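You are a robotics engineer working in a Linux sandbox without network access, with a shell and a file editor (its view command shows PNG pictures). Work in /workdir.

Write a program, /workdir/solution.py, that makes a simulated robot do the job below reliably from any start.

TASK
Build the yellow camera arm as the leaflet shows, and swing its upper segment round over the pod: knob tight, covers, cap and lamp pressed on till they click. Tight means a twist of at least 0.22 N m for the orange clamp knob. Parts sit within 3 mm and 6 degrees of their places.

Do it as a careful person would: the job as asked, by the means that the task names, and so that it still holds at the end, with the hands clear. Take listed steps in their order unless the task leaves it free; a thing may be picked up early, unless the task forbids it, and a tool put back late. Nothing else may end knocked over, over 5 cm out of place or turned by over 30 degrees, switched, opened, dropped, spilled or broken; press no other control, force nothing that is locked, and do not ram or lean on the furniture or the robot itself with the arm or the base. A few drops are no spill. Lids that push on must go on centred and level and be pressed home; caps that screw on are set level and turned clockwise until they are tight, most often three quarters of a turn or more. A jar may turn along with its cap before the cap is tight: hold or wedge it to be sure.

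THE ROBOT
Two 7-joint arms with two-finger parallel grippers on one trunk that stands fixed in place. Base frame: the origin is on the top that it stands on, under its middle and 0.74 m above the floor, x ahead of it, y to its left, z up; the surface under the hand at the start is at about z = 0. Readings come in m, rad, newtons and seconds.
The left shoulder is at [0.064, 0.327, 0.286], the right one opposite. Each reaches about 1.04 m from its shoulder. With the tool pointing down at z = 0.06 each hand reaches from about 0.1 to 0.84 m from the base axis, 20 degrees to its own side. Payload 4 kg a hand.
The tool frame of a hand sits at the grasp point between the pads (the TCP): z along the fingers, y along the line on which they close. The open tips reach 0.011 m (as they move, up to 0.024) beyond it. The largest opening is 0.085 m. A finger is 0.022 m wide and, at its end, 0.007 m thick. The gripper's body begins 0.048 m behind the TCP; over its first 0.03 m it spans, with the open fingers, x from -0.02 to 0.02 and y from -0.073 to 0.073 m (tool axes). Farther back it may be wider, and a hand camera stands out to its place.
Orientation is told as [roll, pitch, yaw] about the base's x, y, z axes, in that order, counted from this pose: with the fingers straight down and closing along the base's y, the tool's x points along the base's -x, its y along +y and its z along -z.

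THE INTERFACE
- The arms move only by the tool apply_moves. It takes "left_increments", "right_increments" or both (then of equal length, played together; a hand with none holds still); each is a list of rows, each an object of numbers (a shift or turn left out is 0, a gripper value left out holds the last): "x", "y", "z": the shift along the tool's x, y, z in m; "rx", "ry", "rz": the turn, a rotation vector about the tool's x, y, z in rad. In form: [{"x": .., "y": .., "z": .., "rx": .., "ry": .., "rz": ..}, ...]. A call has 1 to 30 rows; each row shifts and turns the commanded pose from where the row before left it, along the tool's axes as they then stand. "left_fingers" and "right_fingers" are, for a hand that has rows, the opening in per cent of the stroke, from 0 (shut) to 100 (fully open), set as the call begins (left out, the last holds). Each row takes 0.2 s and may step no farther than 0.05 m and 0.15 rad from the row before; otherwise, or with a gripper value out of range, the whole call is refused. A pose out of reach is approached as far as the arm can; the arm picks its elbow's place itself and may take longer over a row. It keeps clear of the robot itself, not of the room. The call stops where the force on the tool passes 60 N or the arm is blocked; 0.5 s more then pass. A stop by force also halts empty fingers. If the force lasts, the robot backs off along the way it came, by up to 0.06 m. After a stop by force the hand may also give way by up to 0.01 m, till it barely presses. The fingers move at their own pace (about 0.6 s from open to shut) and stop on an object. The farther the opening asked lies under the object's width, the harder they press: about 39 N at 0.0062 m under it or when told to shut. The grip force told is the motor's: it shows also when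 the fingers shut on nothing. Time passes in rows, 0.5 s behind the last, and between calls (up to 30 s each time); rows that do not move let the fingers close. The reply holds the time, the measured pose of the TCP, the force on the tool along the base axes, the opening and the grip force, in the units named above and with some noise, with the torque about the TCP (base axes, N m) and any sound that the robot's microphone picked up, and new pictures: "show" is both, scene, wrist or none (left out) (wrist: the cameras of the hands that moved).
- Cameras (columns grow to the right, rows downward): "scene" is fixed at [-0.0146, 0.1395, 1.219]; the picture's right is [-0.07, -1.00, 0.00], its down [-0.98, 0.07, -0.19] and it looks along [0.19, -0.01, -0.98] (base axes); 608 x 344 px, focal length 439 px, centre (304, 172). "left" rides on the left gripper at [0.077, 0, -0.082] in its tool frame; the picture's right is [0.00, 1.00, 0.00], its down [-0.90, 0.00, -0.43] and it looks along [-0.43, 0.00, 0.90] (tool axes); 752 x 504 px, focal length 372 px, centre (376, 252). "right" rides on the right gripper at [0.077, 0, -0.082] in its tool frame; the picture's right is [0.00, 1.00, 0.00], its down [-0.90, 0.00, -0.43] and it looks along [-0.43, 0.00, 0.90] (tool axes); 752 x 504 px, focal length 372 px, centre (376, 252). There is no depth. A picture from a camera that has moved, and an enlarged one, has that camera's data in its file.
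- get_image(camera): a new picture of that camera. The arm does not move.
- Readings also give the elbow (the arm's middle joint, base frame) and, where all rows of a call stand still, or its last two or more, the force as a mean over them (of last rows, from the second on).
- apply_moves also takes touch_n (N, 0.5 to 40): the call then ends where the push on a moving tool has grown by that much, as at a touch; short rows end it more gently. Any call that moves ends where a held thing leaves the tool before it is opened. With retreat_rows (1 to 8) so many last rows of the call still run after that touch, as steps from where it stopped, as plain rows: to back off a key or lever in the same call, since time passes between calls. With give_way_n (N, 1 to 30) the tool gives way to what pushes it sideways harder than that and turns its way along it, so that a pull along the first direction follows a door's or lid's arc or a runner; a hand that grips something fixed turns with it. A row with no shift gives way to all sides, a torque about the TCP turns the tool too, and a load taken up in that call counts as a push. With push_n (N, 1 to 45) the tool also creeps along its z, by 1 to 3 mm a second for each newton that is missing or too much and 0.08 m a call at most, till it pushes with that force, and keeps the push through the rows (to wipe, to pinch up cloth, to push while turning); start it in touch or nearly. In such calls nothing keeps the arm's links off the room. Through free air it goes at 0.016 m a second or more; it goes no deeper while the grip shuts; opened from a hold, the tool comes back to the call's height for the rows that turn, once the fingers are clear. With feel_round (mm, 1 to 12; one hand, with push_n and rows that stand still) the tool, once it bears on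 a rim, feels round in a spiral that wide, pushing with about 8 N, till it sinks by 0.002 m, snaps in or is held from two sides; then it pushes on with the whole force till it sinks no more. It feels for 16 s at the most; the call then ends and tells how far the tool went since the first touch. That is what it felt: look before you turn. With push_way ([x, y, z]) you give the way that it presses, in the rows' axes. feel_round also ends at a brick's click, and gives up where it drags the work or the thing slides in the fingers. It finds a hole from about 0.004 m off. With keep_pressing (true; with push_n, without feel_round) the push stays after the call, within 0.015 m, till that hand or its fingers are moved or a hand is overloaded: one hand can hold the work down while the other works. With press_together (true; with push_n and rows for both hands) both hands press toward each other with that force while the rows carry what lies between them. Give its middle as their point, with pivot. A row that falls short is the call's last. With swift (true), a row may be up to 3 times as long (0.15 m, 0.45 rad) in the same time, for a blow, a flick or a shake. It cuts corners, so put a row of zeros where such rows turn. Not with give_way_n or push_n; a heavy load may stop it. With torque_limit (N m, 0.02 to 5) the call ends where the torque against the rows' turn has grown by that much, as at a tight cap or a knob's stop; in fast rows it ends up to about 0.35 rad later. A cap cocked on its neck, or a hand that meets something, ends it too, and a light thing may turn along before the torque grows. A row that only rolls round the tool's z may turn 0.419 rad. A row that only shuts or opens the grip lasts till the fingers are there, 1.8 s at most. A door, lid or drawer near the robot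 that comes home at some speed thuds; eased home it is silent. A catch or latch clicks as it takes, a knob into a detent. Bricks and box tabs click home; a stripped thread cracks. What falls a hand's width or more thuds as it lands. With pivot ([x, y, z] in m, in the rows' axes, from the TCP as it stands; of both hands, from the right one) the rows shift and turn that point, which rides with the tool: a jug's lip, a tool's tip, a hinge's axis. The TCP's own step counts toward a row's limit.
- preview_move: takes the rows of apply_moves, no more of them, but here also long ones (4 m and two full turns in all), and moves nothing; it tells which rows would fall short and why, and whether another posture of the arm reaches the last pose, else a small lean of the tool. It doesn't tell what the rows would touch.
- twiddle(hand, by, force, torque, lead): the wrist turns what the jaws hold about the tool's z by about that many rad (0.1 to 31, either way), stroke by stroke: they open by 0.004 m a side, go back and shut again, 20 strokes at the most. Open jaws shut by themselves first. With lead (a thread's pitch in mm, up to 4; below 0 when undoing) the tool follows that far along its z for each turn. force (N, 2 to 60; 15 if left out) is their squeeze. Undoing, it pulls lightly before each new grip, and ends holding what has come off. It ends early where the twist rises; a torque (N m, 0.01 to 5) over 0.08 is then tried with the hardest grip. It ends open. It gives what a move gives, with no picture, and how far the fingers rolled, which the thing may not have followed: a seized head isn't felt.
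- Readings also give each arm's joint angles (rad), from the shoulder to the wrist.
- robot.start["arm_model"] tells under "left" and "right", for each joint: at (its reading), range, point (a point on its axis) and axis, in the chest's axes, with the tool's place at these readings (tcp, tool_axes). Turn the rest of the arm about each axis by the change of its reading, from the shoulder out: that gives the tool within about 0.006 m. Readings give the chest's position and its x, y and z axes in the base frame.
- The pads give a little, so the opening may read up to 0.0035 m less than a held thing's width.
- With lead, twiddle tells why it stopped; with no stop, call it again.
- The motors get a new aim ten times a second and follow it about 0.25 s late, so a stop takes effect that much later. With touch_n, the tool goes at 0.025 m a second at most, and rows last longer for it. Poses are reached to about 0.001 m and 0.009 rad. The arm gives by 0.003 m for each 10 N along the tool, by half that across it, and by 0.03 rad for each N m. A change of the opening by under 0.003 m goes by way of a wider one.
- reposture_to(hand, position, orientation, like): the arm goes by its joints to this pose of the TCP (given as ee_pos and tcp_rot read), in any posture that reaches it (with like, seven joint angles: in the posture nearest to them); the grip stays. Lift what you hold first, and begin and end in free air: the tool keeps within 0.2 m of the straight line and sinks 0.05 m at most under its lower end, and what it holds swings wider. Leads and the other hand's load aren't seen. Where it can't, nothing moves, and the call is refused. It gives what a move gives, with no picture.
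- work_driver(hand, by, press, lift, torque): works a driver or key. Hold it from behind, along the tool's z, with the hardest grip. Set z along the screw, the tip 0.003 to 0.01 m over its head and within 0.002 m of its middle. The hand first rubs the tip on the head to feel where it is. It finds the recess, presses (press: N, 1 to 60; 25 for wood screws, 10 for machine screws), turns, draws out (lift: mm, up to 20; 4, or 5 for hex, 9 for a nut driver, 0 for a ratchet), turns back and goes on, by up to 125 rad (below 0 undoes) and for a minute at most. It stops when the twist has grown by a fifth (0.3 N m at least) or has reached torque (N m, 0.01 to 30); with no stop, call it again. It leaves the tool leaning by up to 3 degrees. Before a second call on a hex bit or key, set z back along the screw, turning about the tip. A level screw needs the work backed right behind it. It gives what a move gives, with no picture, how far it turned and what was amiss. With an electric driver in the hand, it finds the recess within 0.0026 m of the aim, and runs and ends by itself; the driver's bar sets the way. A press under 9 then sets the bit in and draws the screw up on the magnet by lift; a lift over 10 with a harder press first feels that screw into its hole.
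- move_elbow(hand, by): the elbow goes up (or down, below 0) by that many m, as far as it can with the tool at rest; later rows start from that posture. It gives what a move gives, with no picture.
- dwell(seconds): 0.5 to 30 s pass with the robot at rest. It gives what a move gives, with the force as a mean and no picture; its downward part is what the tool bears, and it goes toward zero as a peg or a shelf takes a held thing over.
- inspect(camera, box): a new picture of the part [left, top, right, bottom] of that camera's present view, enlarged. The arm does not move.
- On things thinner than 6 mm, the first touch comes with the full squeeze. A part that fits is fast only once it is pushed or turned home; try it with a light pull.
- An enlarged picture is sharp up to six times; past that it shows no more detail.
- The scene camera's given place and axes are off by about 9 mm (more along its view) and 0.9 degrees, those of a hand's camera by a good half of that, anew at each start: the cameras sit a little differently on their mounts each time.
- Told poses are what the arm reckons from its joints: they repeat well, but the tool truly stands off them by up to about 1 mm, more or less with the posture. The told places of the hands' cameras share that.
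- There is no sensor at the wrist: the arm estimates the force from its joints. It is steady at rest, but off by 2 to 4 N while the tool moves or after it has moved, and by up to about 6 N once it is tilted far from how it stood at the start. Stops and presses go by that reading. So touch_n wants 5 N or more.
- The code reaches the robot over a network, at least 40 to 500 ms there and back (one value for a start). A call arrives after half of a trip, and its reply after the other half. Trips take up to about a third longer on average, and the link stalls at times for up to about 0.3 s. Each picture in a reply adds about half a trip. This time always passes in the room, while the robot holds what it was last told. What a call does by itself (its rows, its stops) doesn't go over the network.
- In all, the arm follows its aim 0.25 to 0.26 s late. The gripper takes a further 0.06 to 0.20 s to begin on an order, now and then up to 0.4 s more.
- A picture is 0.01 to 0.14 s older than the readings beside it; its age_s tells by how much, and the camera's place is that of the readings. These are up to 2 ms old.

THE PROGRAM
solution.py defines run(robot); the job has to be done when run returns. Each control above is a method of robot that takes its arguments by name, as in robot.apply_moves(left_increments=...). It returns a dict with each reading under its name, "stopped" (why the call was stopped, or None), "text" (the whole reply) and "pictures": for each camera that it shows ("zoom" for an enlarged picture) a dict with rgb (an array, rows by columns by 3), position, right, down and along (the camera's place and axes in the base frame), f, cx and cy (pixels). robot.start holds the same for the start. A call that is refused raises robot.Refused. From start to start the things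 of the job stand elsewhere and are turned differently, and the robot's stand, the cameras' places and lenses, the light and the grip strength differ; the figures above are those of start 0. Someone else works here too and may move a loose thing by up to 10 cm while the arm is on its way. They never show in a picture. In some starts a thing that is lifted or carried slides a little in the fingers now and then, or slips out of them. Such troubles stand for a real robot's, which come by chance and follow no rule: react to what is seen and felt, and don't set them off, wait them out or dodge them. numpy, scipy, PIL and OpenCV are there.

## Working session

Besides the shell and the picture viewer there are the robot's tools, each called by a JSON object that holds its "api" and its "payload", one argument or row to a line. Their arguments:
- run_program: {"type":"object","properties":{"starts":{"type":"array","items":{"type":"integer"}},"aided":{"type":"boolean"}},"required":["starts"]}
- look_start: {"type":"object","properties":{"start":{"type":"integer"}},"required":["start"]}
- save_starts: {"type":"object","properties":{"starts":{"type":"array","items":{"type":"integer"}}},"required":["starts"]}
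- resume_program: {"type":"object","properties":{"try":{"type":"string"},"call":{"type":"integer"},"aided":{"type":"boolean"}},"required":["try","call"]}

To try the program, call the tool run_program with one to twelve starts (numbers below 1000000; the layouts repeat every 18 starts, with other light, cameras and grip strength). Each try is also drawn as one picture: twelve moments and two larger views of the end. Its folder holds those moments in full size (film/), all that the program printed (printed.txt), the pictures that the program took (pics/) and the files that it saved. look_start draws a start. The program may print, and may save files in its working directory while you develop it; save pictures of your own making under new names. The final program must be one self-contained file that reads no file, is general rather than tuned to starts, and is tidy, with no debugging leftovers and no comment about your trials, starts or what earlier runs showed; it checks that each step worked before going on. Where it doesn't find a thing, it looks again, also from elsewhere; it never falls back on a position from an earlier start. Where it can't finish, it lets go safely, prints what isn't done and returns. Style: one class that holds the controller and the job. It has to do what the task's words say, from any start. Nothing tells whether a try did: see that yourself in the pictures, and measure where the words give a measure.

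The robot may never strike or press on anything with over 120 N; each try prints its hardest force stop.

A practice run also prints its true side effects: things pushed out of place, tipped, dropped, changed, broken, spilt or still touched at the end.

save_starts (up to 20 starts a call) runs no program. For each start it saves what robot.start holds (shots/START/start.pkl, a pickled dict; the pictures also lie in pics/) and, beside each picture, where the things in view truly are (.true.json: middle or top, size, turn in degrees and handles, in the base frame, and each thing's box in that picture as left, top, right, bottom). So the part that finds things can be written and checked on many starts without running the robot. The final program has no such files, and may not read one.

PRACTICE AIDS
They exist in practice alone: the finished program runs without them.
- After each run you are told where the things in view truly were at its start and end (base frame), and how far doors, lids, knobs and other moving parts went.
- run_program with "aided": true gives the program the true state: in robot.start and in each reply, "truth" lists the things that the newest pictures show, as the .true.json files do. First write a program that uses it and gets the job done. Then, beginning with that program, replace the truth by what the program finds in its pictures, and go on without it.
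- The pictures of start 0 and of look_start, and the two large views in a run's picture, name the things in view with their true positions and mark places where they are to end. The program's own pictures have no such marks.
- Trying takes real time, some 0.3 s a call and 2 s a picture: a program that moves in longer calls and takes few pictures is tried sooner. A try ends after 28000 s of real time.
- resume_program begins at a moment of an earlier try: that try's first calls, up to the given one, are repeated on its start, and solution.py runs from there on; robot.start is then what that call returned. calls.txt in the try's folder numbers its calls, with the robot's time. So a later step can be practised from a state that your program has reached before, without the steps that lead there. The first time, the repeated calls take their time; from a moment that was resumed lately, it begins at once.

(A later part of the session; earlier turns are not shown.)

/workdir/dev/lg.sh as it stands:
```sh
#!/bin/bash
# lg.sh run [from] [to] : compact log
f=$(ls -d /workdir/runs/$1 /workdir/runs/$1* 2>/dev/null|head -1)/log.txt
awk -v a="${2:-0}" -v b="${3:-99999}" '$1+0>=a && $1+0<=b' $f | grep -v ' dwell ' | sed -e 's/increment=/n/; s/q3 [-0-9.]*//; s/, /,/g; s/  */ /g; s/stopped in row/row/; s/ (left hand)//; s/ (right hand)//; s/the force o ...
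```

View /workdir/runs/018_start2/film.png

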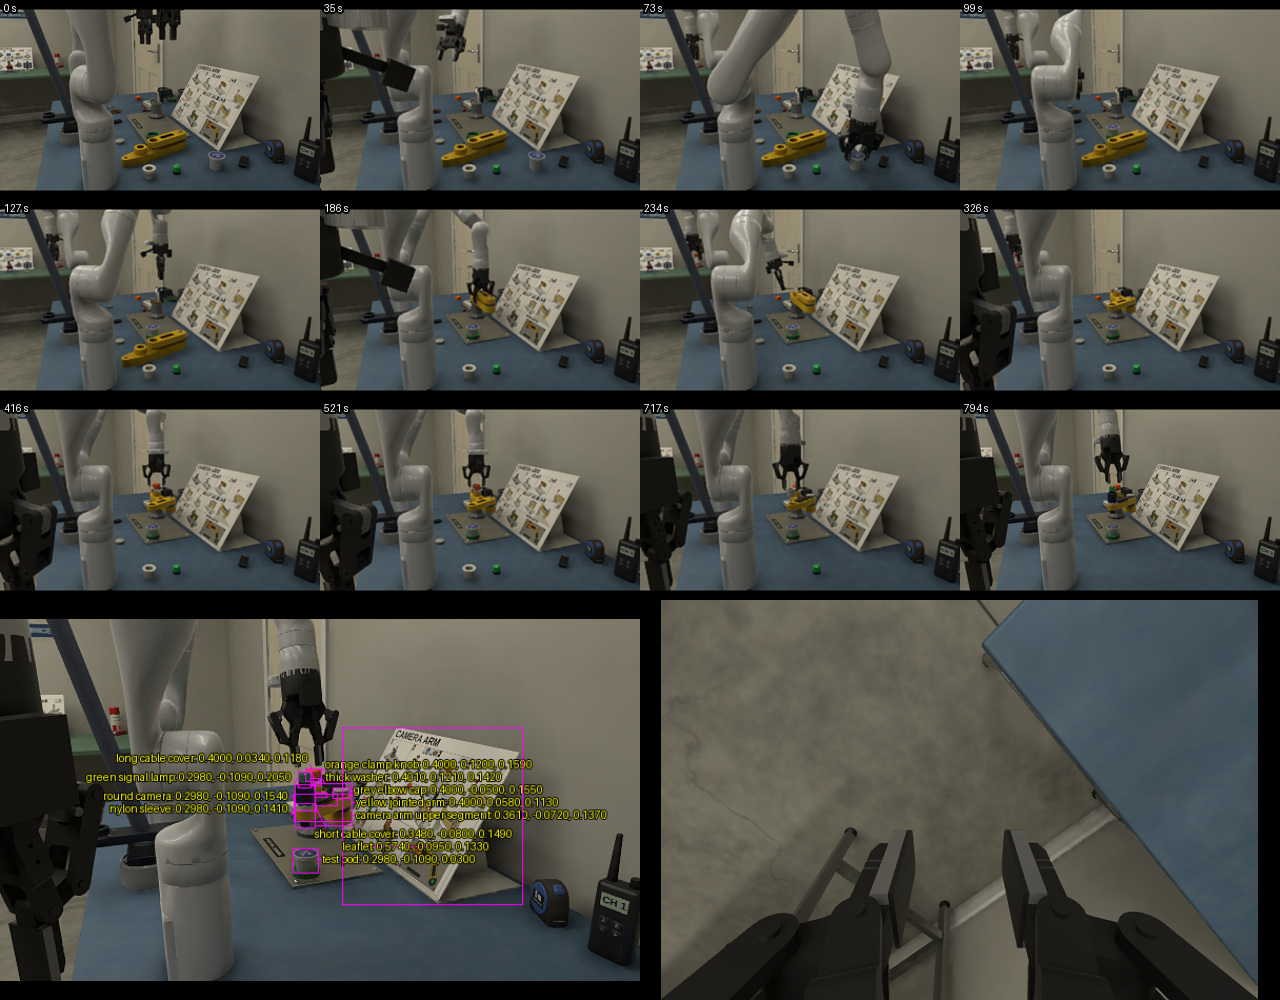

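```bash
cd /workdir; f(){ W=150 dev/lg.sh $1 $2 $3 | grep -E 'apply|repos|LOSE|fit' | sed 's/ F \[.*\]//' ; echo; }; f 018_start3 104 135; f 018_start9 610 645; f 018_start15 90 122; grep -n -i -E '^(5[0-1]|122) ' runs/018_start3/calls.txt
```

```text
 104.8 #49 apply r n2 p [68.0,102.0,142.9] w50.3 g31 
 107.7 LOSE ring
 109.4 #51 apply r n1 fingers=70.59 p [358.0,123.3,238.4] w60.5 g0 
 109.4 #51 apply r n12 p [358.0,123.3,238.4] w60.5 g0 
 112.1 #52 apply r n9 p [362.8,121.9,320.2] w60.5 g0 
 113.8 #53 apply r n1 fingers=100.0 p [362.2,121.7,319.8] w85.3 g0 
 118.7 #56 apply r n1 fingers=75.29 p [362.2,121.7,319.7] w64.3 g0 
 120.8 #57 apply r n6 p [357.1,109.3,105.5] w64.3 g0 
 122.2 fit ring [0.6,-0.6,0.0,0.0,0.0,0.0] sup 0.70 n 437 err [-0.5,-0.3,-0.1] tilt 0
 124.1 #60 apply r n2 p [358.3,110.1,50.0] w64.3 g0 
 125.7 #61 apply r n4 touch_n=8.0 p [357.3,109.4,30.0] w64.3 g0 
 127.7 #62 apply r n1 fingers=0.0 p [357.4,109.5,30.4] w51.7 g31 
 129.4 #63 apply r n4 p [357.2,109.3,89.9] w51.7 g30 
 130.7 #64 apply r n2 p [357.2,109.1,150.1] w51.7 g31 
 132.6 #65 apply r n5 p [461.3,53.0,280.1] w51.3 g30 
 133.9 #66 apply r n2 p [459.9,53.6,220.7] w51.3 g29 

 610.7 #227 apply r n2 p [731.7,-347.8,51.1] w40.3 g0 
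 612.2 #228 apply r n4 touch_n=8.0 p [729.9,-347.0,30.8] w40.3 g0 
 613.5 #229 apply r n1 fingers=0.0 p [730.4,-346.6,30.9] w26.0 g42 
 614.7 #230 apply r n3 p [730.3,-346.4,90.6] w26.0 g42 
 617.3 LOSE short
 618.6 #232 apply r n1 fingers=42.35 p [575.8,-212.8,183.6] w35.9 g0 
 618.6 #232 repos r p [575.8,-212.8,183.6] w35.9 g0 
 620.1 #233 apply r n4 p [578.1,-212.0,319.9] w35.9 g0 
 621.8 #234 apply r n1 fingers=100.0 p [577.9,-210.9,320.1] w85.3 g0 
 625.6 #237 apply r n1 fingers=47.06 p [577.9,-210.9,320.1] w39.7 g0 
 627.9 #238 apply r n7 p [695.5,-299.0,104.6] w39.7 g0 
 629.1 fit short [0.1,1.2,0.0,0.0,0.0,-1.3] sup 0.86 n 211 err [0.7,0.3,-0.5] tilt 0
 630.5 #241 apply r n2 p [696.6,-297.6,51.3] w39.7 g0 
 632.0 #242 apply r n4 touch_n=8.0 p [694.8,-297.3,29.2] w39.7 g0 
 633.2 #243 apply r n1 fingers=0.0 p [695.8,-297.0,29.8] w26.0 g42 
 634.8 #244 apply r n4 p [695.2,-297.1,90.1] w26.0 g42 
 637.1 #245 apply r n8 p [435.6,-183.2,210.6] w26.0 g42 
 638.3 fit short [-0.4,-0.0,-0.3,0.0,0.2,-0.0] sup 0.82 n 145 err [-0.1,0.3,0.3] tilt 0
 638.3 fit upper [0.6,0.0,0.4,0.0,0.0,-0.1] sup 0.93 n 238 
 640.1 #248 apply r n4 p [442.4,-163.9,182.4] w26.0 g42 
 641.9 #249 apply r n6 touch_n=10.0 p [442.7,-164.4,172.6] w26.0 g41 heard: snap
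 643.5 #250 apply r n1 fingers=42.35 p [442.8,-164.3,172.7] w35.7 g0 

 90.7 #44 apply r n9 p [266.4,335.2,156.8] w63.9 g0 
 91.7 #45 apply r n2 p [267.3,335.3,95.6] w63.9 g0 
 93.0 fit ring [-0.5,1.9,0.0,0.0,0.0,0.0] sup 0.74 n 379 err [-0.4,-0.3,0.0] tilt 0
 94.1 #48 apply r n2 p [257.9,347.9,43.3] w63.9 g0 
 95.5 #49 apply r n4 touch_n=8.0 p [253.2,350.0,23.2] w63.9 g0 
 97.0 #50 apply r n1 fingers=0.0 p [253.3,349.9,23.4] w51.7 g24 
 98.5 LOSE ring
 99.7 #52 apply r n1 fingers=70.59 p [253.1,350.2,83.2] w59.8 g0 
 99.7 #52 apply r n4 p [253.1,350.2,83.2] w59.8 g0 
 102.0 #53 apply r n8 p [241.5,276.3,310.5] w59.5 g0 
 103.0 #54 apply r n1 fingers=100.0 p [241.5,276.3,310.8] w85.3 g0 
 106.7 #57 apply r n1 fingers=75.29 p [241.5,276.3,310.6] w64.3 g0 
 108.5 #58 apply r n6 p [264.2,336.6,97.5] w64.3 g0 
 109.6 fit ring [0.1,-0.7,0.0,0.0,0.0,0.0] sup 0.74 n 381 err [0.4,-0.3,0.0] tilt 0
 110.7 #61 apply r n2 p [256.2,347.5,42.6] w64.3 g0 
 112.1 #62 apply r n4 touch_n=8.0 p [253.8,350.9,23.4] w64.3 g0 
 113.6 #63 apply r n1 fingers=0.0 p [253.6,350.8,24.3] w51.7 g24 
 115.0 #64 apply r n4 p [253.5,350.5,84.0] w51.7 g25 
 117.2 #65 apply r n8 p [449.9,248.0,281.7] w51.7 g25 
 118.2 #66 apply r n2 p [450.8,247.3,222.8] w51.7 g25 
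 119.3 fit ring [-0.1,-0.0,-0.3,0.1,0.7,0.0] sup 0.82 n 400 err [-0.4,0.4,0.3] tilt 0
 119.3 fit rig [-0.6,0.7,0.0,0.0,0.0,0.0] sup 0.68 n 312 
 120.8 #69 apply r n4 p [450.6,267.8,193.1] w51.7 g25 

50:50 107.7 s apply_moves
51:51 109.4 s apply_moves
122:122 236.7 s reposture_to
```

```bash
cd /workdir/dev; ls; ls src; wc -l src/*; cat src/10_head* src/20_shapes*
```

```text
ba.py
ba_ref.pkl
base.py
build.py
c1.py
c2.py
c3.py
c4.py
c5.py
c6.py
cal0.pkl
common.py
core.py
d1.py
d2.py
d3.py
d4.py
f1.py
f2.py
f3.py
fake.py
grid.py
ikfit.py
kin.py
kin0.py
lay.py
lg.sh
m1.py
m2.py
m3.py
m4.py
m5.py
m6.py
m7.py
m8.py
m9.py
mont.py
off.py
ov0.png
ov1.png
overview.py
p1.py
p2.py
pm.py
rigs.py
sd.py
sf.py
sim.py
sims.sh
sm.sh
src
t.png
t2.png
t_a.py
t_data.py
t_j.py
t_r.py
t_s.py
vv.py
10_head.py
20_shapes.py
30_motion.py
40_edges.py
50_finding.py
60_handling.py
70_job.py
  107 src/10_head.py
   92 src/20_shapes.py
  311 src/30_motion.py
  233 src/40_edges.py
  193 src/50_finding.py
  336 src/60_handling.py
   76 src/70_job.py
 1348 total
"""Builds the yellow camera arm of the leaflet with two arms and their hand cameras.

Poses are 4 x 4 matrices; shapes are written in mm and kept in m. The rig is the base plate with its
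post: its frame stands on the bench under the post, x away from the label and y towards the lug.
"""
import functools
from types import SimpleNamespace as Record

import cv2
import numpy as np
from scipy.fft import fft2, ifft2, next_fast_len
from scipy.sparse.csgraph import dijkstra
from scipy.spatial.transform import Rotation

MM = 0.001
DEG = np.pi / 180
GRAIN = 0.2 * MM
inv = np.linalg.inv
norm = np.linalg.norm


def shift(x=0.0, y=0.0, z=0.0):
    offset = np.stack(np.broadcast_arrays(x, y, z), -1)
    pose = np.tile(np.eye(4), offset.shape[:-1] + (1, 1))
    pose[..., :3, 3] = offset
    return pose


def turn(axis, angle):
    i, j = {'x': (1, 2), 'y': (2, 0), 'z': (0, 1)}[axis]
    pose = np.tile(np.eye(4), np.shape(angle) + (1, 1))
    pose[..., i, i] = pose[..., j, j] = np.cos(angle)
    pose[..., j, i] = np.sin(angle)
    pose[..., i, j] = -np.sin(angle)
    return pose


def motion(step):
    """The pose for a shift and a rotation vector."""
    step = np.asarray(step, float)
    pose = shift(*np.moveaxis(step[..., :3], -1, 0))
    pose[..., :3, :3] = Rotation.from_rotvec(step[..., 3:]).as_matrix()
    return pose


def step_of(pose):
    """The shift and the rotation vector of a pose."""
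    return np.concatenate([pose[..., :3, 3], Rotation.from_matrix(pose[..., :3, :3]).as_rotvec()], -1)


def carry(pose, points):
    return points @ np.swapaxes(pose[..., :3, :3], -1, -2) + pose[..., None, :3, 3]


def heading(vector):
    return np.arctan2(vector[..., 1], vector[..., 0])


def fingertip(width):
    """How far the fingertips reach beyond the TCP at this opening."""
    return np.sqrt(0.0575 ** 2 - (width / 2 - 0.0055) ** 2) - 0.033


def solid(profile, at=(0, 0), core=(0, 0), taper=0.0, hollow=False):
    """A profile of (radius, height) pairs, anticlockwise, swept round a rectangle of half sides `core`.

    Along x the radius grows by `taper` for each unit of length. A hollow solid is cut out of those before it.
    """
    profile = np.reshape(profile, (-1, 2)) * MM
    (radius, high), low = profile.max(0), profile[:, 1].min()
    section = np.zeros((int((high - low) / GRAIN) + 2, int(radius / GRAIN) + 3), np.uint8)
    cv2.fillPoly(section, [np.round((profile - (0, low)) / GRAIN).astype(int)], 1)
    return Record(profile=profile, at=np.array([*at, 0]) * MM, core=np.array(core) * MM, taper=taper, hollow=hollow,
                  radius=radius, low=low, high=high, section=section > 0)


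def block(radius, low, high, bore=0, **where):
    return solid((bore, low, radius, low, radius, high, bore, high), **where)


DOWN = turn('x', np.pi)
FULLY_OPEN = 0.085
LENS = shift(0.077, 0, -0.082) @ turn('y', -25.5 * DEG) @ turn('z', 90 * DEG)

# Balls (x, y, z, radius) round the gripper: those of a finger count from its tip's inner edge.
FINGER_BALLS = MM * np.array([
    (7.5, 3.5, -3.5, 3.5), (2.5, 3.5, -3.5, 3.5), (4.5, 7, -12, 7), (4.5, 7, -21, 7), (4.5, 7, -31, 7),
    (5, 16, -42, 9), (13, 8, -45, 7), (7, 26, -51, 9), (7, 26, -64, 11)])
HAND_BALLS = MM * np.array([
    (0, 0, -69, 21), (0, 28, -72, 22), (0, -28, -72, 22), (0, 55, -76, 19), (0, -55, -76, 19),
    (0, 0, -112, 43), (0, 0, -150, 49), (84, 0, -100, 23), (55, 0, -115, 22), (60, 25, -155, 30),
    (60, -25, -155, 30), (-40, 0, -102, 26)])
# Boxes that hide things from the hand camera: two corners, counted from a fingertip's inner edge.
GRIPPER_BOXES = MM * np.array([((-12, -0.5, -39), (12, 8, 1)), ((-9, 0, -45), (9, 15, -4)),
                               ((-20, -4, -120), (20, 35, -37)), ((-20, -50, -120), (20, 60, -56))])
RAY_STEPS = MM * np.concatenate([[1, 2], np.arange(3.5, 40, 2.5), np.arange(42, 130, 6)])
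# Balls along the arm: from joint, to joint, share of the way, radius with a margin.
LINK_BALLS = np.array([
    (1, 3, 0.45, 0.065), (1, 3, 0.62, 0.065), (1, 3, 0.8, 0.07), (3, 5, 0, 0.09), (3, 5, 0.25, 0.07),
    (3, 5, 0.5, 0.06), (3, 5, 0.75, 0.065), (5, 7, 0, 0.075), (5, 7, 0.18, 0.062), (5, 7, 0.35, 0.055)])
# How far each joint swings the hand, and the joint angles from which the way points of a trip are drawn.
JOINT_WEIGHTS = np.array([1, 1.3, 1, 1, 0.5, 0.6, 0.25])
TRAVEL_RANGE = np.array([(-2.9, -0.9, -1, 0.6, -2.8, 0.4, -2.8), (2.9, 1.3, 1, 2.35, 2.8, 1.95, 2.8)])
# The robot's camera mast as rods: one end, other end, radius.
MAST = (((0, 0, 0), (0, 0, 0.045), 0.058), ((0, 0, 0), (0, 0, 0.12), 0.028),
        ((-0.125, 0, 0.1), (0.095, 0, 0.1), 0.027), ((0, 0, 0.1), (-0.19, 0, 0.78), 0.028),
        ((-0.19, 0, 0.75), (-0.15, 0, 1.05), 0.07))

FINGER = [block(4.7, 0.15, 1.65, at=(0, 18.75), core=(6.3, 14.05)),
          block(4.7, 1.65, 6.75, at=(0, 18.75), core=(6.3, 14.05)),
          block(0.3, 6.75, 13.5, at=(0, 21.4), core=(7, 15))]

# The two segments of the yellow arm both count from the foot of its elbow, with x along the segment.
LOWER = [block(25.6, 0, 27.8, at=(85, 0), core=(85, 0)), block(20.3, 0, 27.8, at=(197.5, 0), core=(27.5, 0), taper=-0.19),
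         block(20.6, 27.8, 49.6, at=(170, 0)), block(22.5, 27.8, 37), block(12.2, -1, 51, at=(170, 0), hollow=True),
         block(4.3, -1, 29, at=(225, 0), hollow=True), block(0.3, 20.5, 28, at=(85, 0), core=(39.7, 9.1), hollow=True)]
UPPER = [block(21.9, 37, 58.2, at=(59, 0), core=(59, 0), taper=-0.019), block(7.35, 58.2, 64),
         block(14.5, 36, 59, at=(118, 0), hollow=True), block(0.3, 51, 58.4, at=(60, 0), core=(27.9, 9.1), hollow=True)]
SHAPES = {
    'rig': [block(0.5, 0, 8, at=(-47.5, -95), core=(96, 178.2)), block(0.3, 8, 8.2, at=(-122, -60), core=(9.4, 64.5)),
            solid((20.5, 8, 28, 8, 28, 20, 22, 20, 20.5, 18.5), at=(-102.2, -229)),
            solid((0, 8, 43.8, 8, 43.8, 18, 30.2, 30.5, 0, 30.5)), solid((0, 30.5, 30.2, 30.5, 27.8, 80, 0, 80)),
            solid((0, 80, 12, 80, 12, 135.6, 10.1, 137.5, 0, 137.5)),
            solid((0, 137.5, 3.8, 137.5, 3.8, 161.8, 2.8, 162.8, 0, 162.8)),
            solid((4.3, 64.5, 15, 64.5, 15, 87.3, 5.8, 87.3, 4.3, 85.8), at=(0, 55)),
            block(0.5, 65, 80, at=(0, 36), core=(10.5, 10.5))],
    'holder': [block(0.5, 0, 4, core=(67.5, 33.5)), block(0.5, 4, 26, core=(61.5, 25.5)),
               block(11, 6, 27, at=(-34, 0), hollow=True), block(5, 6, 27, at=(41, 0), hollow=True)],
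    'arm': LOWER + UPPER, 'lower': LOWER, 'upper': UPPER,
    'pod': [solid((0, 0, 18.4, 0, 21.2, 36.5, 23.2, 37, 23.2, 43.2, 25.4, 43.2, 25.4, 44.6, 0, 44.6)),
            block(22.7, 44.6, 44.8)],
    'ring': [solid((12.6, 0, 25.85, 0, 25.85, 7.7, 13.5, 7.7, 12.6, 6.8))],
    'washer': [solid((4.4, 0, 19.85, 0, 19.85, 7.7, 5.3, 7.7, 4.4, 6.8))],
    'pin': [solid((0, 0, 2.5, 0, 3.8, 2.5, 3.8, 42, 7.5, 42, 7.5, 46.5, 9, 48.5, 9, 61, 8.2, 63.2, 6, 64, 0, 64))],
    'knob': [block(12.1, 0, 10), block(19.85, 10, 19.8),
             solid((0, 19.8, 19.4, 19.8, 19.4, 22.3, 18.85, 24.5, 17.3, 26.2, 15.2, 26.8, 0, 26.8))],
    'cap': [block(18, 0, 7.5), solid((0, 7.5, 18, 7.5, 18, 11, 17.6, 12.7, 16.4, 13.9, 14.8, 14.4, 0, 14.4))],
    'short': [block(0.5, 0, 5.2, core=(26.9, 7.8)), block(1.5, 5.2, 12.3, core=(29, 11.3))],
    'long': [block(0.5, 0, 5.2, core=(38.9, 7.8)), block(1.5, 5.2, 12.3, core=(41, 11.3))],
    'sleeve': [solid((10.3, 0, 13.9, 0, 13.9, 22, 20.05, 22, 20.05, 29.6, 11.8, 29.6, 10.3, 28.1))],
    'camera': [block(10, 0, 46), solid((0, 46, 17.5, 46, 19.05, 47.5, 19.05, 79.7, 17.1, 81.7, 0, 81.7)),
               solid((0, 81.7, 6.05, 81.7, 6.05, 86.7, 5.05, 87.7, 0, 87.7))],
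    'lamp': [block(12, 0, 7.5), solid((0, 7.5, 12, 7.5, 12, 20, 11.3, 23, 9.3, 25.1, 6.6, 25.9, 0, 25.9))],
}
# For each colour the ranges of hue, saturation and value, and the least share of a thing that has it.
COLOURS = {name: Record(ranges=np.reshape(figures[:6], (3, 2)).T, share=figures[6]) for names, figures in (
    ('mat', (195, 225, 0.095, 0.27, 0.2, 1, 1)), ('rig holder washer sleeve', (-60, 300, 0, 0.09, 0.55, 2, 0.7)),
    ('cap', (-60, 300, 0, 0.09, 0.5, 0.92, 0.85)), ('short long', (-60, 300, 0, 0.09, 0.15, 0.68, 0.7)),
    ('ring', (30, 43, 0.25, 1, 0.3, 2, 0.5)), ('arm', (43, 58, 0.22, 1, 0.3, 2, 0.5)),
    ('pin', (-15, 10, 0.2, 1, 0.3, 2, 0.28)), ('knob', (11, 29, 0.25, 1, 0.3, 2, 0.5)),
    ('lamp', (125, 165, 0.18, 1, 0.3, 2, 0.45)), ('pod', (220, 240, 0.25, 1, 0.3, 2, 0.25)),
    ('camera', (205, 222, 0.255, 0.6, 0.2, 0.8, 0.3))) for name in names.split()}
WHITE_BALANCE = np.array([0.99, 1, 1.03], 'f4')
# The angles from upright at which things may rest on the bench.
LEANS = {'pin': (84,), 'camera': (0, 90)}
# Spots round the rig to look at, and a grid over the bench beside and behind the leaflet's front.
SURVEY = np.array([(0, 0.27, 0), (-0.25, 0.25, 0), (-0.22, -0.1, 0), (-0.25, -0.45, 0), (0, -0.5, 0)])
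CELL = 0.004
REAR = np.stack(np.meshgrid(np.arange(-0.1, 0.3, CELL), np.arange(-0.9, 0.7, CELL), 0, indexing='ij'), -1)[:, :, 0]
PLATE = SHAPES['rig'][0]


def part(base, place, entry, width, tips, along=0, pinch=None, repeats=24, proud=0, drop=0, shut_to=0):
    """Where a part goes on its base and how it is held, from figures in mm.

    `entry` is the height above its place at which it starts to engage. The pads close across `width` with
    their tips at the height `tips`, or round the height `pinch` when the part lies on its side. `repeats`
    tells in how many turns about its axis it fits. It stands `proud` of its place till it is pressed or screwed
    home, or is let go `drop` above it. The fingers are told the opening `shut_to`, which spares a frail part.
    """
    return Record(base=base, place=shift(*np.array(place) * MM), entry=entry * MM, width=width * MM, tips=tips * MM,
                  along=along * MM, pinch=(pinch or tips + 4) * MM, proud=proud * MM, drop=drop * MM,
                  shut_to=shut_to * MM, turns=turn('z', np.arange(repeats) * 2 * np.pi / repeats))


PARTS = {
    'pod': part('rig', (-102.2, -229, 8), entry=12, width=50, tips=25, shut_to=46.5),
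    'ring': part('rig', (0, 0, 80), entry=83, width=50, tips=1.3, drop=16),
    'arm': part('rig', (0, -170, 88), entry=75, width=50.8, tips=6, along=110, repeats=1),
    'pin': part('lower', (225, 0, -14), entry=42, width=18, tips=45, pinch=58),
    'washer': part('rig', (0, 0, 138), entry=25, width=37, tips=1.3),
    'knob': part('rig', (0, 0, 146), entry=17, width=39, tips=9, pinch=16, proud=8),
    'cap': part('upper', (0, 0, 58.2), entry=6, width=36, tips=2, pinch=7, proud=1.5),
    'short': part('upper', (60, 0, 53), entry=5, width=26, tips=6.6, repeats=2, proud=1.5),
    'long': part('lower', (85, 0, 22.7), entry=5, width=26, tips=6.6, repeats=2, proud=1.5),
    'sleeve': part('upper', (118, 0, 36.2), entry=22, width=39, tips=23.3, pinch=26),
    'camera': part('sleeve', (0, 0, -16.2), entry=46, width=38, tips=55, pinch=64),
    'lamp': part('camera', (0, 0, 81.7), entry=6, width=24, tips=5, pinch=14, proud=1.5),
}
PARTS['arm'].place = PARTS['arm'].place @ turn('z', 90 * DEG)
STEPS = (*list(PARTS)[:4], 'swing', *list(PARTS)[4:])
CLICKING = ('cap', 'short', 'long', 'lamp')
# Where fingertips press on a part: along it, its height there, and their opening.
PRESS_SPOTS = {name: MM * np.array(spot) for name, spot in dict(
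    arm=(172, 49.6, 22), cap=(0, 14.4, 6), short=(0, 12.3, 3), long=(0, 12.3, 3), lamp=(0, 25.9, 3)).items()}
BORE = 170 * MM
SWING = 120 * DEG
PITCH = 1.25 * MM
TILTS = np.array([0, 15, -15, 30, -30, 45, -40]) * DEG
```

```bash
cd /workdir/dev; cat src/30_motion*
```

```text
class CameraArmBuilder:
    """The controller of both arms, their eyes, and the job."""

    def __init__(self, robot):
        self.robot = robot
        self.arms = [self.describe_arm(side) for side in ('left', 'right')]
        self.to_do = list(STEPS)
        self.poses = {}
        self.loose = {*PARTS, 'holder'}
        self.sightings = []
        self.last_seen = {}
        self.heard = ''
        self.bare = REAR[..., 0] < 0.055
        self.clutter = np.zeros(self.bare.shape)
        self.random = np.random.default_rng(0)
        self.note(robot.start)

    # ---- Talking to the robot

    def note(self, reply):
        for arm in self.arms:
            arm.q = np.array(reply[arm.side + '_joint angles'])
            arm.width, arm.grip = reply[arm.side + '_width'], reply[arm.side + '_gripper_force']
            arm.pose = shift(*reply[arm.side + '_ee_pos'])
            arm.pose[:3, :3] = Rotation.from_euler('xyz', reply[arm.side + '_tcp_rot']).as_matrix() * (-1, 1, -1)
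        return reply

    def call(self, control, **arguments):
        """Runs a control, and gives up the step where a part has left the fingers."""
        reply = self.note(getattr(self.robot, control)(**arguments))
        self.heard += str(reply.get('heard', ''))
        for arm in self.arms:
            if arm.held and (arm.grip < 1 or arm.width < PARTS[arm.held].width - 0.007):
                name, arm.held = arm.held, None
                self.poses[name] = arm.pose @ arm.hold
                self.lose(name)
                self.set_fingers(arm, PARTS[name].width + 0.01)
                raise RuntimeError(f'the {name} slipped out of the fingers')
        return reply

    def play(self, arm, steps, opening=None, **options):
        """Plays rows of six numbers; ends early where the robot stops a call."""
        rows = [dict(zip(('x', 'y', 'z', 'rx', 'ry', 'rz'), map(float, step))) for step in steps]
        if opening is not None:
            options[arm.side + '_fingers'] = float(np.clip(100 * opening / FULLY_OPEN, 0, 100))
        for first in range(0, len(rows), 30):
            reply = self.call('apply_moves', **{arm.side + '_increments': rows[first:first + 30]}, **options)
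            if reply['stopped']:
                break
        return reply

    def glide(self, arm, *targets, pace=0.04, **options):
        """Moves the tool along straight lines through these poses, by at most `pace` a row."""
        poses = [arm.pose]
        for target in targets:
            step = step_of(inv(poses[-1]) @ target)
            count = int(max(norm(step[:3]) / pace, norm(step[3:]) / 0.14)) + 1
            poses += list(poses[-1] @ motion(np.arange(1, count + 1)[:, None] / count * step))
        poses = np.array(poses)
        return self.play(arm, step_of(inv(poses[:-1]) @ poses[1:]), **options)

    # ---- Kinematics

    def describe_arm(self, side):
        """Turns the robot's arm model back to zero joint angles, where the arm stands straight up."""
        model = self.robot.start['arm_model'][side]
        points, axes = np.array(model['point'] + [model['tcp']]), np.array(model['axis'])
        tool = np.eye(4)
        tool[:3, :3] = np.transpose(model['tool_axes'])
        for i in reversed(range(7)):
            back = Rotation.from_rotvec(-model['at'][i] * axes[i] / norm(axes[i])).as_matrix()
            points[i:] = (points[i:] - points[i]) @ back.T + points[i]
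            axes[i:] = axes[i:] @ back.T
            tool[:3, :3] = back @ tool[:3, :3]
        points += self.robot.start['chest position']
        return Record(side=side, base=points[0], links=shift(*np.diff(points, axis=0).T), tool=np.round(tool),
                      sign=np.sign(axes[:, 1] + axes[:, 2]), limits=np.array(model['range']),
                      shoulder=np.array([*points[0, :2], points[1, 2]]), lengths=np.diff(points[1::2, 2]),
                      lens=LENS, lens_support=0, first_view=None, held=None, hold=None, parked=False)

    @staticmethod
    def forward(arm, q):
        """The tool's pose, the joints' places with the TCP, and the joints' axes."""
        frame = shift(*arm.base)
        places, axes = [], []
        for i in range(7):
            frame = frame @ turn('zy'[i % 2], q[..., i] * arm.sign[i])
            places.append(frame[..., :3, 3])
            axes.append(frame[..., :3, 2 - i % 2] * arm.sign[i])
            frame = frame @ arm.links[i]
        return frame @ arm.tool, np.stack(places + [frame[..., :3, 3]], -2), np.stack(axes, -2)

    def approach(self, arm, q, target, rounds, free=1.0):
        """Least joint motion towards a pose, which is also how the robot follows rows."""
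        for _ in range(rounds):
            pose, places, axes = self.forward(arm, q)
            jacobian = np.concatenate([np.cross(axes, places[..., 7:, :] - places[..., :7, :]), axes], -1) * free
            twist = np.cross(pose[..., :3, :3], target[..., :3, :3], axis=-2).sum(-1) / 2
            error = np.concatenate([target[..., :3, 3] - pose[..., :3, 3], twist], -1)
            normal = np.swapaxes(jacobian, -1, -2) @ jacobian + 1e-5 * np.eye(6)
            q = q + (jacobian @ np.linalg.solve(normal, error[..., None]))[..., 0]
        return q

    def inverse(self, arm, targets):
        """Joint angles with the elbow up for many tool poses, and how far they stay from the limits."""
        upper, fore, hand = arm.lengths
        wrist = targets[:, :3, 3] - hand * targets[:, :3, 2] - arm.shoulder
        span = norm(wrist, axis=1)
        elbow = np.arccos(np.clip((span ** 2 - upper ** 2 - fore ** 2) / (2 * upper * fore), -1, 0.999))
        lean = np.arccos(wrist[:, 2] / span) - np.arctan2(fore * np.sin(elbow), upper + fore * np.cos(elbow))
        rest = inv(turn('z', heading(wrist)) @ turn('y', lean + elbow)) @ targets @ inv(arm.tool)
        side = np.where(rest[:, 0, 2] < 0, -1, 1)
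        q = np.stack([heading(wrist), lean, 0 * lean, elbow, np.arctan2(side * rest[:, 1, 2], side * rest[:, 0, 2]),
                      side * np.arccos(np.clip(rest[:, 2, 2], -1, 1)),
                      np.arctan2(side * rest[:, 2, 1], -side * rest[:, 2, 0])], -1) * arm.sign
        q = self.approach(arm, q, targets, 3, free=(np.arange(7) != 2)[:, None])
        missed = norm(self.forward(arm, q)[0] - targets, axis=(1, 2)) > 0.003
        return q, np.where(missed, -1, self.slack(arm, q))

    @staticmethod
    def slack(arm, q):
        """The least angle to a joint limit, a stretched elbow or a straight wrist."""
        limits = np.minimum(q - arm.limits[:, 0], arm.limits[:, 1] - q).min(-1)
        return np.minimum(limits, np.minimum(q[..., 3] - 0.3, abs(q[..., 5]) - 0.25))

    # ---- Keeping clear of things

    @staticmethod
    def rod(one, other, radius):
        along = np.subtract(other, one)
        pose = shift(*np.add(one, other) / 2) @ turn('z', heading(along)) @ turn('y', np.arccos(along[2] / norm(along)))
        return pose, (0, 0, radius, norm(along) / 2)

    def obstacles(self, arm, skip, with_other):
        """Everything in the way as prisms: a pose, and half sides of the core, radius and half height."""
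        prisms = [self.rod(*piece) for piece in MAST]
        prisms += [self.rod(each.shoulder * (1, 1, 0), each.shoulder + (0, 0, 0.055), 0.058) for each in self.arms]
        prisms.append(self.rod(arm.shoulder - (0, 0, 0.055), arm.shoulder + (0, 0, 0.06), 0.085))
        if with_other:
            other = self.other(arm)
            pose, places, axes = self.forward(other, other.q)
            prisms += [self.rod(other.shoulder - 0.08 * axes[1], other.shoulder + 0.08 * axes[1], 0.058)]
            prisms += [self.rod(places[1] + 0.15 * (places[3] - places[1]), places[3], 0.065), self.rod(places[3], places[5], 0.07)]
            prisms += [self.rod(places[i] - (0, 0, 0.08), places[i] + (0, 0, 0.08), 0.085) for i in (3, 5)]
            prisms.append((pose @ shift(0.025, 0, -0.14), (0.02, 0.01, 0.07, 0.17)))
        for name, pose in self.poses.items():
            if name not in skip and name != arm.held:
                prisms += [(pose @ shift(*s.at[:2], (s.low + s.high) / 2),
                            (*s.core, s.radius + abs(s.taper) * s.core[0], (s.high - s.low) / 2))
                           for s in SHAPES[name] if not s.hollow]
        return inv([pose for pose, _ in prisms]).astype('f4'), np.array([size for _, size in prisms], 'f4')

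    @staticmethod
    def hand_balls(width):
        finger = FINGER_BALLS + (0, width / 2, fingertip(width), 0)
        return np.vstack([finger * (x, y, 1, 1) for x in (1, -1) for y in (1, -1)] + [HAND_BALLS])

    @staticmethod
    def load_balls(name, hold):
        """Balls round a held part, in the tool's frame."""
        balls = []
        for s in SHAPES[name]:
            along = np.linspace(-s.core[0], s.core[0], 1 + int(s.core[0] / 0.015))
            radius = max(s.radius + s.core[1], min((s.high - s.low) / 2, 0.012))
            heights = np.unique(np.clip([s.low + radius / 2, s.high - radius / 2], s.low, s.high))
            balls += [(*carry(hold, s.at + (x, 0, z))[0], radius) for x in along for z in heights if not s.hollow]
        return np.array(balls)

    def thing_distance(self, arm, points, skip, with_other):
        """Distance to the robot itself and to the things that are known."""
        frames, sizes = self.obstacles(arm, skip, with_other)
        x, y, z = (abs(points.astype('f4') @ frames[:, i, :3].T + frames[:, i, 3]) for i in range(3))
        radial = np.sqrt(np.maximum(x - sizes[:, 0], 0) ** 2 + np.maximum(y - sizes[:, 1], 0) ** 2) - sizes[:, 2]
        return np.sqrt((np.maximum(radial, 0) ** 2 + np.maximum(z - sizes[:, 3], 0) ** 2).min(-1))

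    def room_distance(self, points):
        """Distance to the bench, the wall behind it, and the leaflet and other things that stand about."""
        distance = points[..., 2]
        if 'rig' not in self.poses:
            return distance - 0.27
        local = carry(inv(self.poses['rig']), points)
        cells = np.clip((local - REAR[0, 0])[..., :2] / CELL + 0.5, 0, np.array(self.bare.shape) - 1).astype(int)
        slope = np.maximum((distance - 1.4 * (local[..., 0] - 0.055)) / 1.72, distance - 0.275)
        behind = np.maximum(slope, self.clutter[cells[..., 0], cells[..., 1]])
        return np.minimum(np.minimum(distance, behind), 0.285 - local[..., 0])

    def clearance(self, arm, q, width, load=None, skip=(), with_other=True):
        """The least distance of arm, hand and load from everything else, for many postures."""
        pose, places, _ = self.forward(arm, q)
        balls = self.hand_balls(width) if load is None else np.vstack([self.hand_balls(width), load])
        one, other, share = LINK_BALLS[:, 0].astype(int), LINK_BALLS[:, 1].astype(int), LINK_BALLS[:, 2:3]
        centres = np.concatenate([carry(pose, balls[:, :3]), places[:, one] * (1 - share) + places[:, other] * share], 1)
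        things = self.thing_distance(arm, centres, skip, with_other)
        radii = np.concatenate([balls[:, 3], LINK_BALLS[:, 3]])
        shoulder, upper = places[:, 1:2], places[:, 3:4] - places[:, 1:2]
        offsets = centres[:, :len(balls)] - shoulder
        along = np.clip(np.sum(offsets * upper, -1, keepdims=True) / arm.lengths[0] ** 2, 0, 1)
        things[:, :len(balls)] = np.minimum(things[:, :len(balls)], norm(offsets - along * upper, axis=-1) - 0.055)
        return (np.minimum(things, self.room_distance(centres)) - radii).min(-1)

    # ---- Travelling

    def free_part(self, arm, path, ends, margin):
        """A row of postures as far as it keeps its margin and height; near the tight ends of a trip it only has to gain room."""
        postures = np.vstack([ends, path])
        clear = self.clearance(arm, postures, arm.width, self.load_balls(arm.held, arm.hold) if arm.held else None)
        tool = self.forward(arm, postures)[0][:, :3, 3]
        needed = (clear[:2] - 0.003 + 6 * margin * norm(tool[2:, None] - tool[:2], axis=2)).min(1)
        height = (tool[:2, 2] - 0.04 + 0.7 * norm((tool[2:, None] - tool[:2])[..., :2], axis=2)).min(1)
        return path[np.cumprod((clear[2:] >= np.minimum(margin, needed)) & (tool[2:, 2] > np.minimum(0.15, height))) > 0]

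    def line(self, arm, one, other):
        """Postures on the straight line between two, a row apart."""
        poses = self.forward(arm, np.linspace(one, other, 9))[0]
        steps = step_of(inv(poses[:-1]) @ poses[1:])
        count = 8 * max(norm(steps[:, :3], axis=1).max() / 0.042, norm(steps[:, 3:], axis=1).max() / 0.135)
        return np.linspace(one, other, int(count) + 2)

    @staticmethod
    def tucked(azimuth, roll, lean=-0.1):
        """A posture with the hand drawn in and up, pointing down."""
        return np.array([azimuth, lean, 0, 1.7, 0, np.pi - 1.7 - lean, roll])

    def route(self, arm, goal):
        """A free chain of straight joint moves: trees grow from both ends, at first upwards, till they meet."""
        ends = np.array([arm.q, goal])
        lifted, slack = self.inverse(arm, (shift(z=[[0.06], [0.12], [0.2]]) @ self.forward(arm, ends)[0]).reshape(-1, 4, 4))
        targets = [goal, arm.q, *np.where(slack[:, None] > 0, lifted, np.tile(ends, (3, 1))), *(self.tucked(q[0], q[6]) for q in ends)]
        trees = [[[q]] for q in ends]

        def grow(tree, target):
            chain = tree[np.argmin(norm((np.array([each[-1] for each in tree]) - target) * JOINT_WEIGHTS, axis=1))]
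            path = self.line(arm, chain[-1], target)
            free = self.free_part(arm, path, ends, margin)
            if len(free) == len(path) or len(free) > 3:
                tree.append([*chain, target if len(free) == len(path) else free[len(free) * 2 // 3]])
            return len(free) == len(path)

        for count in range(1200):
            margin, own, opposite = np.clip(0.024 - count * 0.00003, 0.006, 0.02), trees[count % 2], trees[1 - count % 2]
            if count >= len(targets):
                middle = own[self.random.integers(len(own))][-1] if count % 4 < 2 else self.tucked(self.random.uniform(*np.sort(ends[:, 0])), 0)
                targets.append(np.clip(middle + self.random.normal(0, 1, 7) * (0.3, 0.35, 0, 0.35, 0.3, 0.35, 1), *TRAVEL_RANGE))
            grow(own, targets[count])
            if grow(opposite, own[-1][-1]):
                break
        else:
            raise RuntimeError(f'no free way for the {arm.side} arm')
        chain, short = [*trees[0][-1], *trees[1][-1][-2::-1]], [arm.q]
        while len(chain) > 1:
            paths = ((i, self.line(arm, chain[0], chain[i])) for i in range(len(chain) - 1, 1, -1))
            chain = chain[next((i for i, path in paths if len(self.free_part(arm, path, ends, margin)) == len(path)), 1):]
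            short.append(chain[0])
        return short[1:]

    def follow(self, arm, goal):
        """One straight joint move: by rows where the elbow won't wander, else joint by joint."""
        path = self.line(arm, arm.q, goal)
        poses = self.forward(arm, path)[0]
        expected = [arm.q]
        for pose in poses[1:]:
            expected.append(self.approach(arm, expected[-1], pose, 2))
        expected = np.array(expected)
        rows_work = self.slack(arm, expected).min() > 0.02 and len(self.free_part(arm, expected, path[[0, -1]], 0.015)) == len(path)
        drift = abs(expected[-1] - goal).max()
        if not rows_work or drift > 0.45 or self.slack(arm, expected[-1]) < min(0.25, self.slack(arm, goal) - 0.03):
            pieces = int(norm(np.diff(poses[:, :3, 3], axis=0), axis=1).sum() / 0.6) + 1
            try:
                for q in np.linspace(arm.q, goal, pieces + 1)[1:]:
                    pose = self.forward(arm, q)[0]
                    angles = Rotation.from_matrix(pose[:3, :3] * (-1, 1, -1)).as_euler('xyz')
                    reply = self.call('reposture_to', hand=arm.side, position=pose[:3, 3].tolist(),
                                      orientation=angles.tolist(), like=q.tolist())
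                    if reply['stopped']:
                        break
                return reply
            except self.robot.Refused:
                if not rows_work:
                    raise RuntimeError('the robot refuses the way') from None
                poses = self.forward(arm, self.line(arm, arm.q, goal))[0]
        return self.glide(arm, *poses[1:], pace=0.048)

    def other(self, arm):
        return self.arms[arm is self.arms[0]]

    def go(self, arm, goal):
        for q in self.route(arm, goal):
            reply = self.follow(arm, q)
            if reply['stopped'] or norm(arm.pose - self.forward(arm, q)[0]) > 0.06:
                raise RuntimeError(f'the {arm.side} arm was held up on its way')

    def park(self, arm):
        """Turns an arm away to its own side or, where the wall is too near for that, raises it."""
        roll = np.clip(arm.q[6], -2, 2)
        turned = np.array([self.tucked(azimuth, roll, 0.25) for azimuth in np.linspace(0, -1.9, 8)])
        raised = np.array([(azimuth, -0.1, 0, 0.65, 0, 0.7, roll) for azimuth in (0.4, 0.8, 1.2)])
        if self.clearance(arm, turned, arm.width, with_other=False).min() > 0.01:
            rest = turned[-1]
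        else:
            rest = raised[np.minimum(self.clearance(arm, raised, arm.width), 0.05).argmax()]
        self.go(arm, rest)
        arm.parked = True

    def travel(self, arm, goal):
        """Takes an arm to a posture, once the other one is out of the way."""
        if not self.other(arm).parked:
            self.park(self.other(arm))
        arm.parked = False
        self.go(arm, goal)
```

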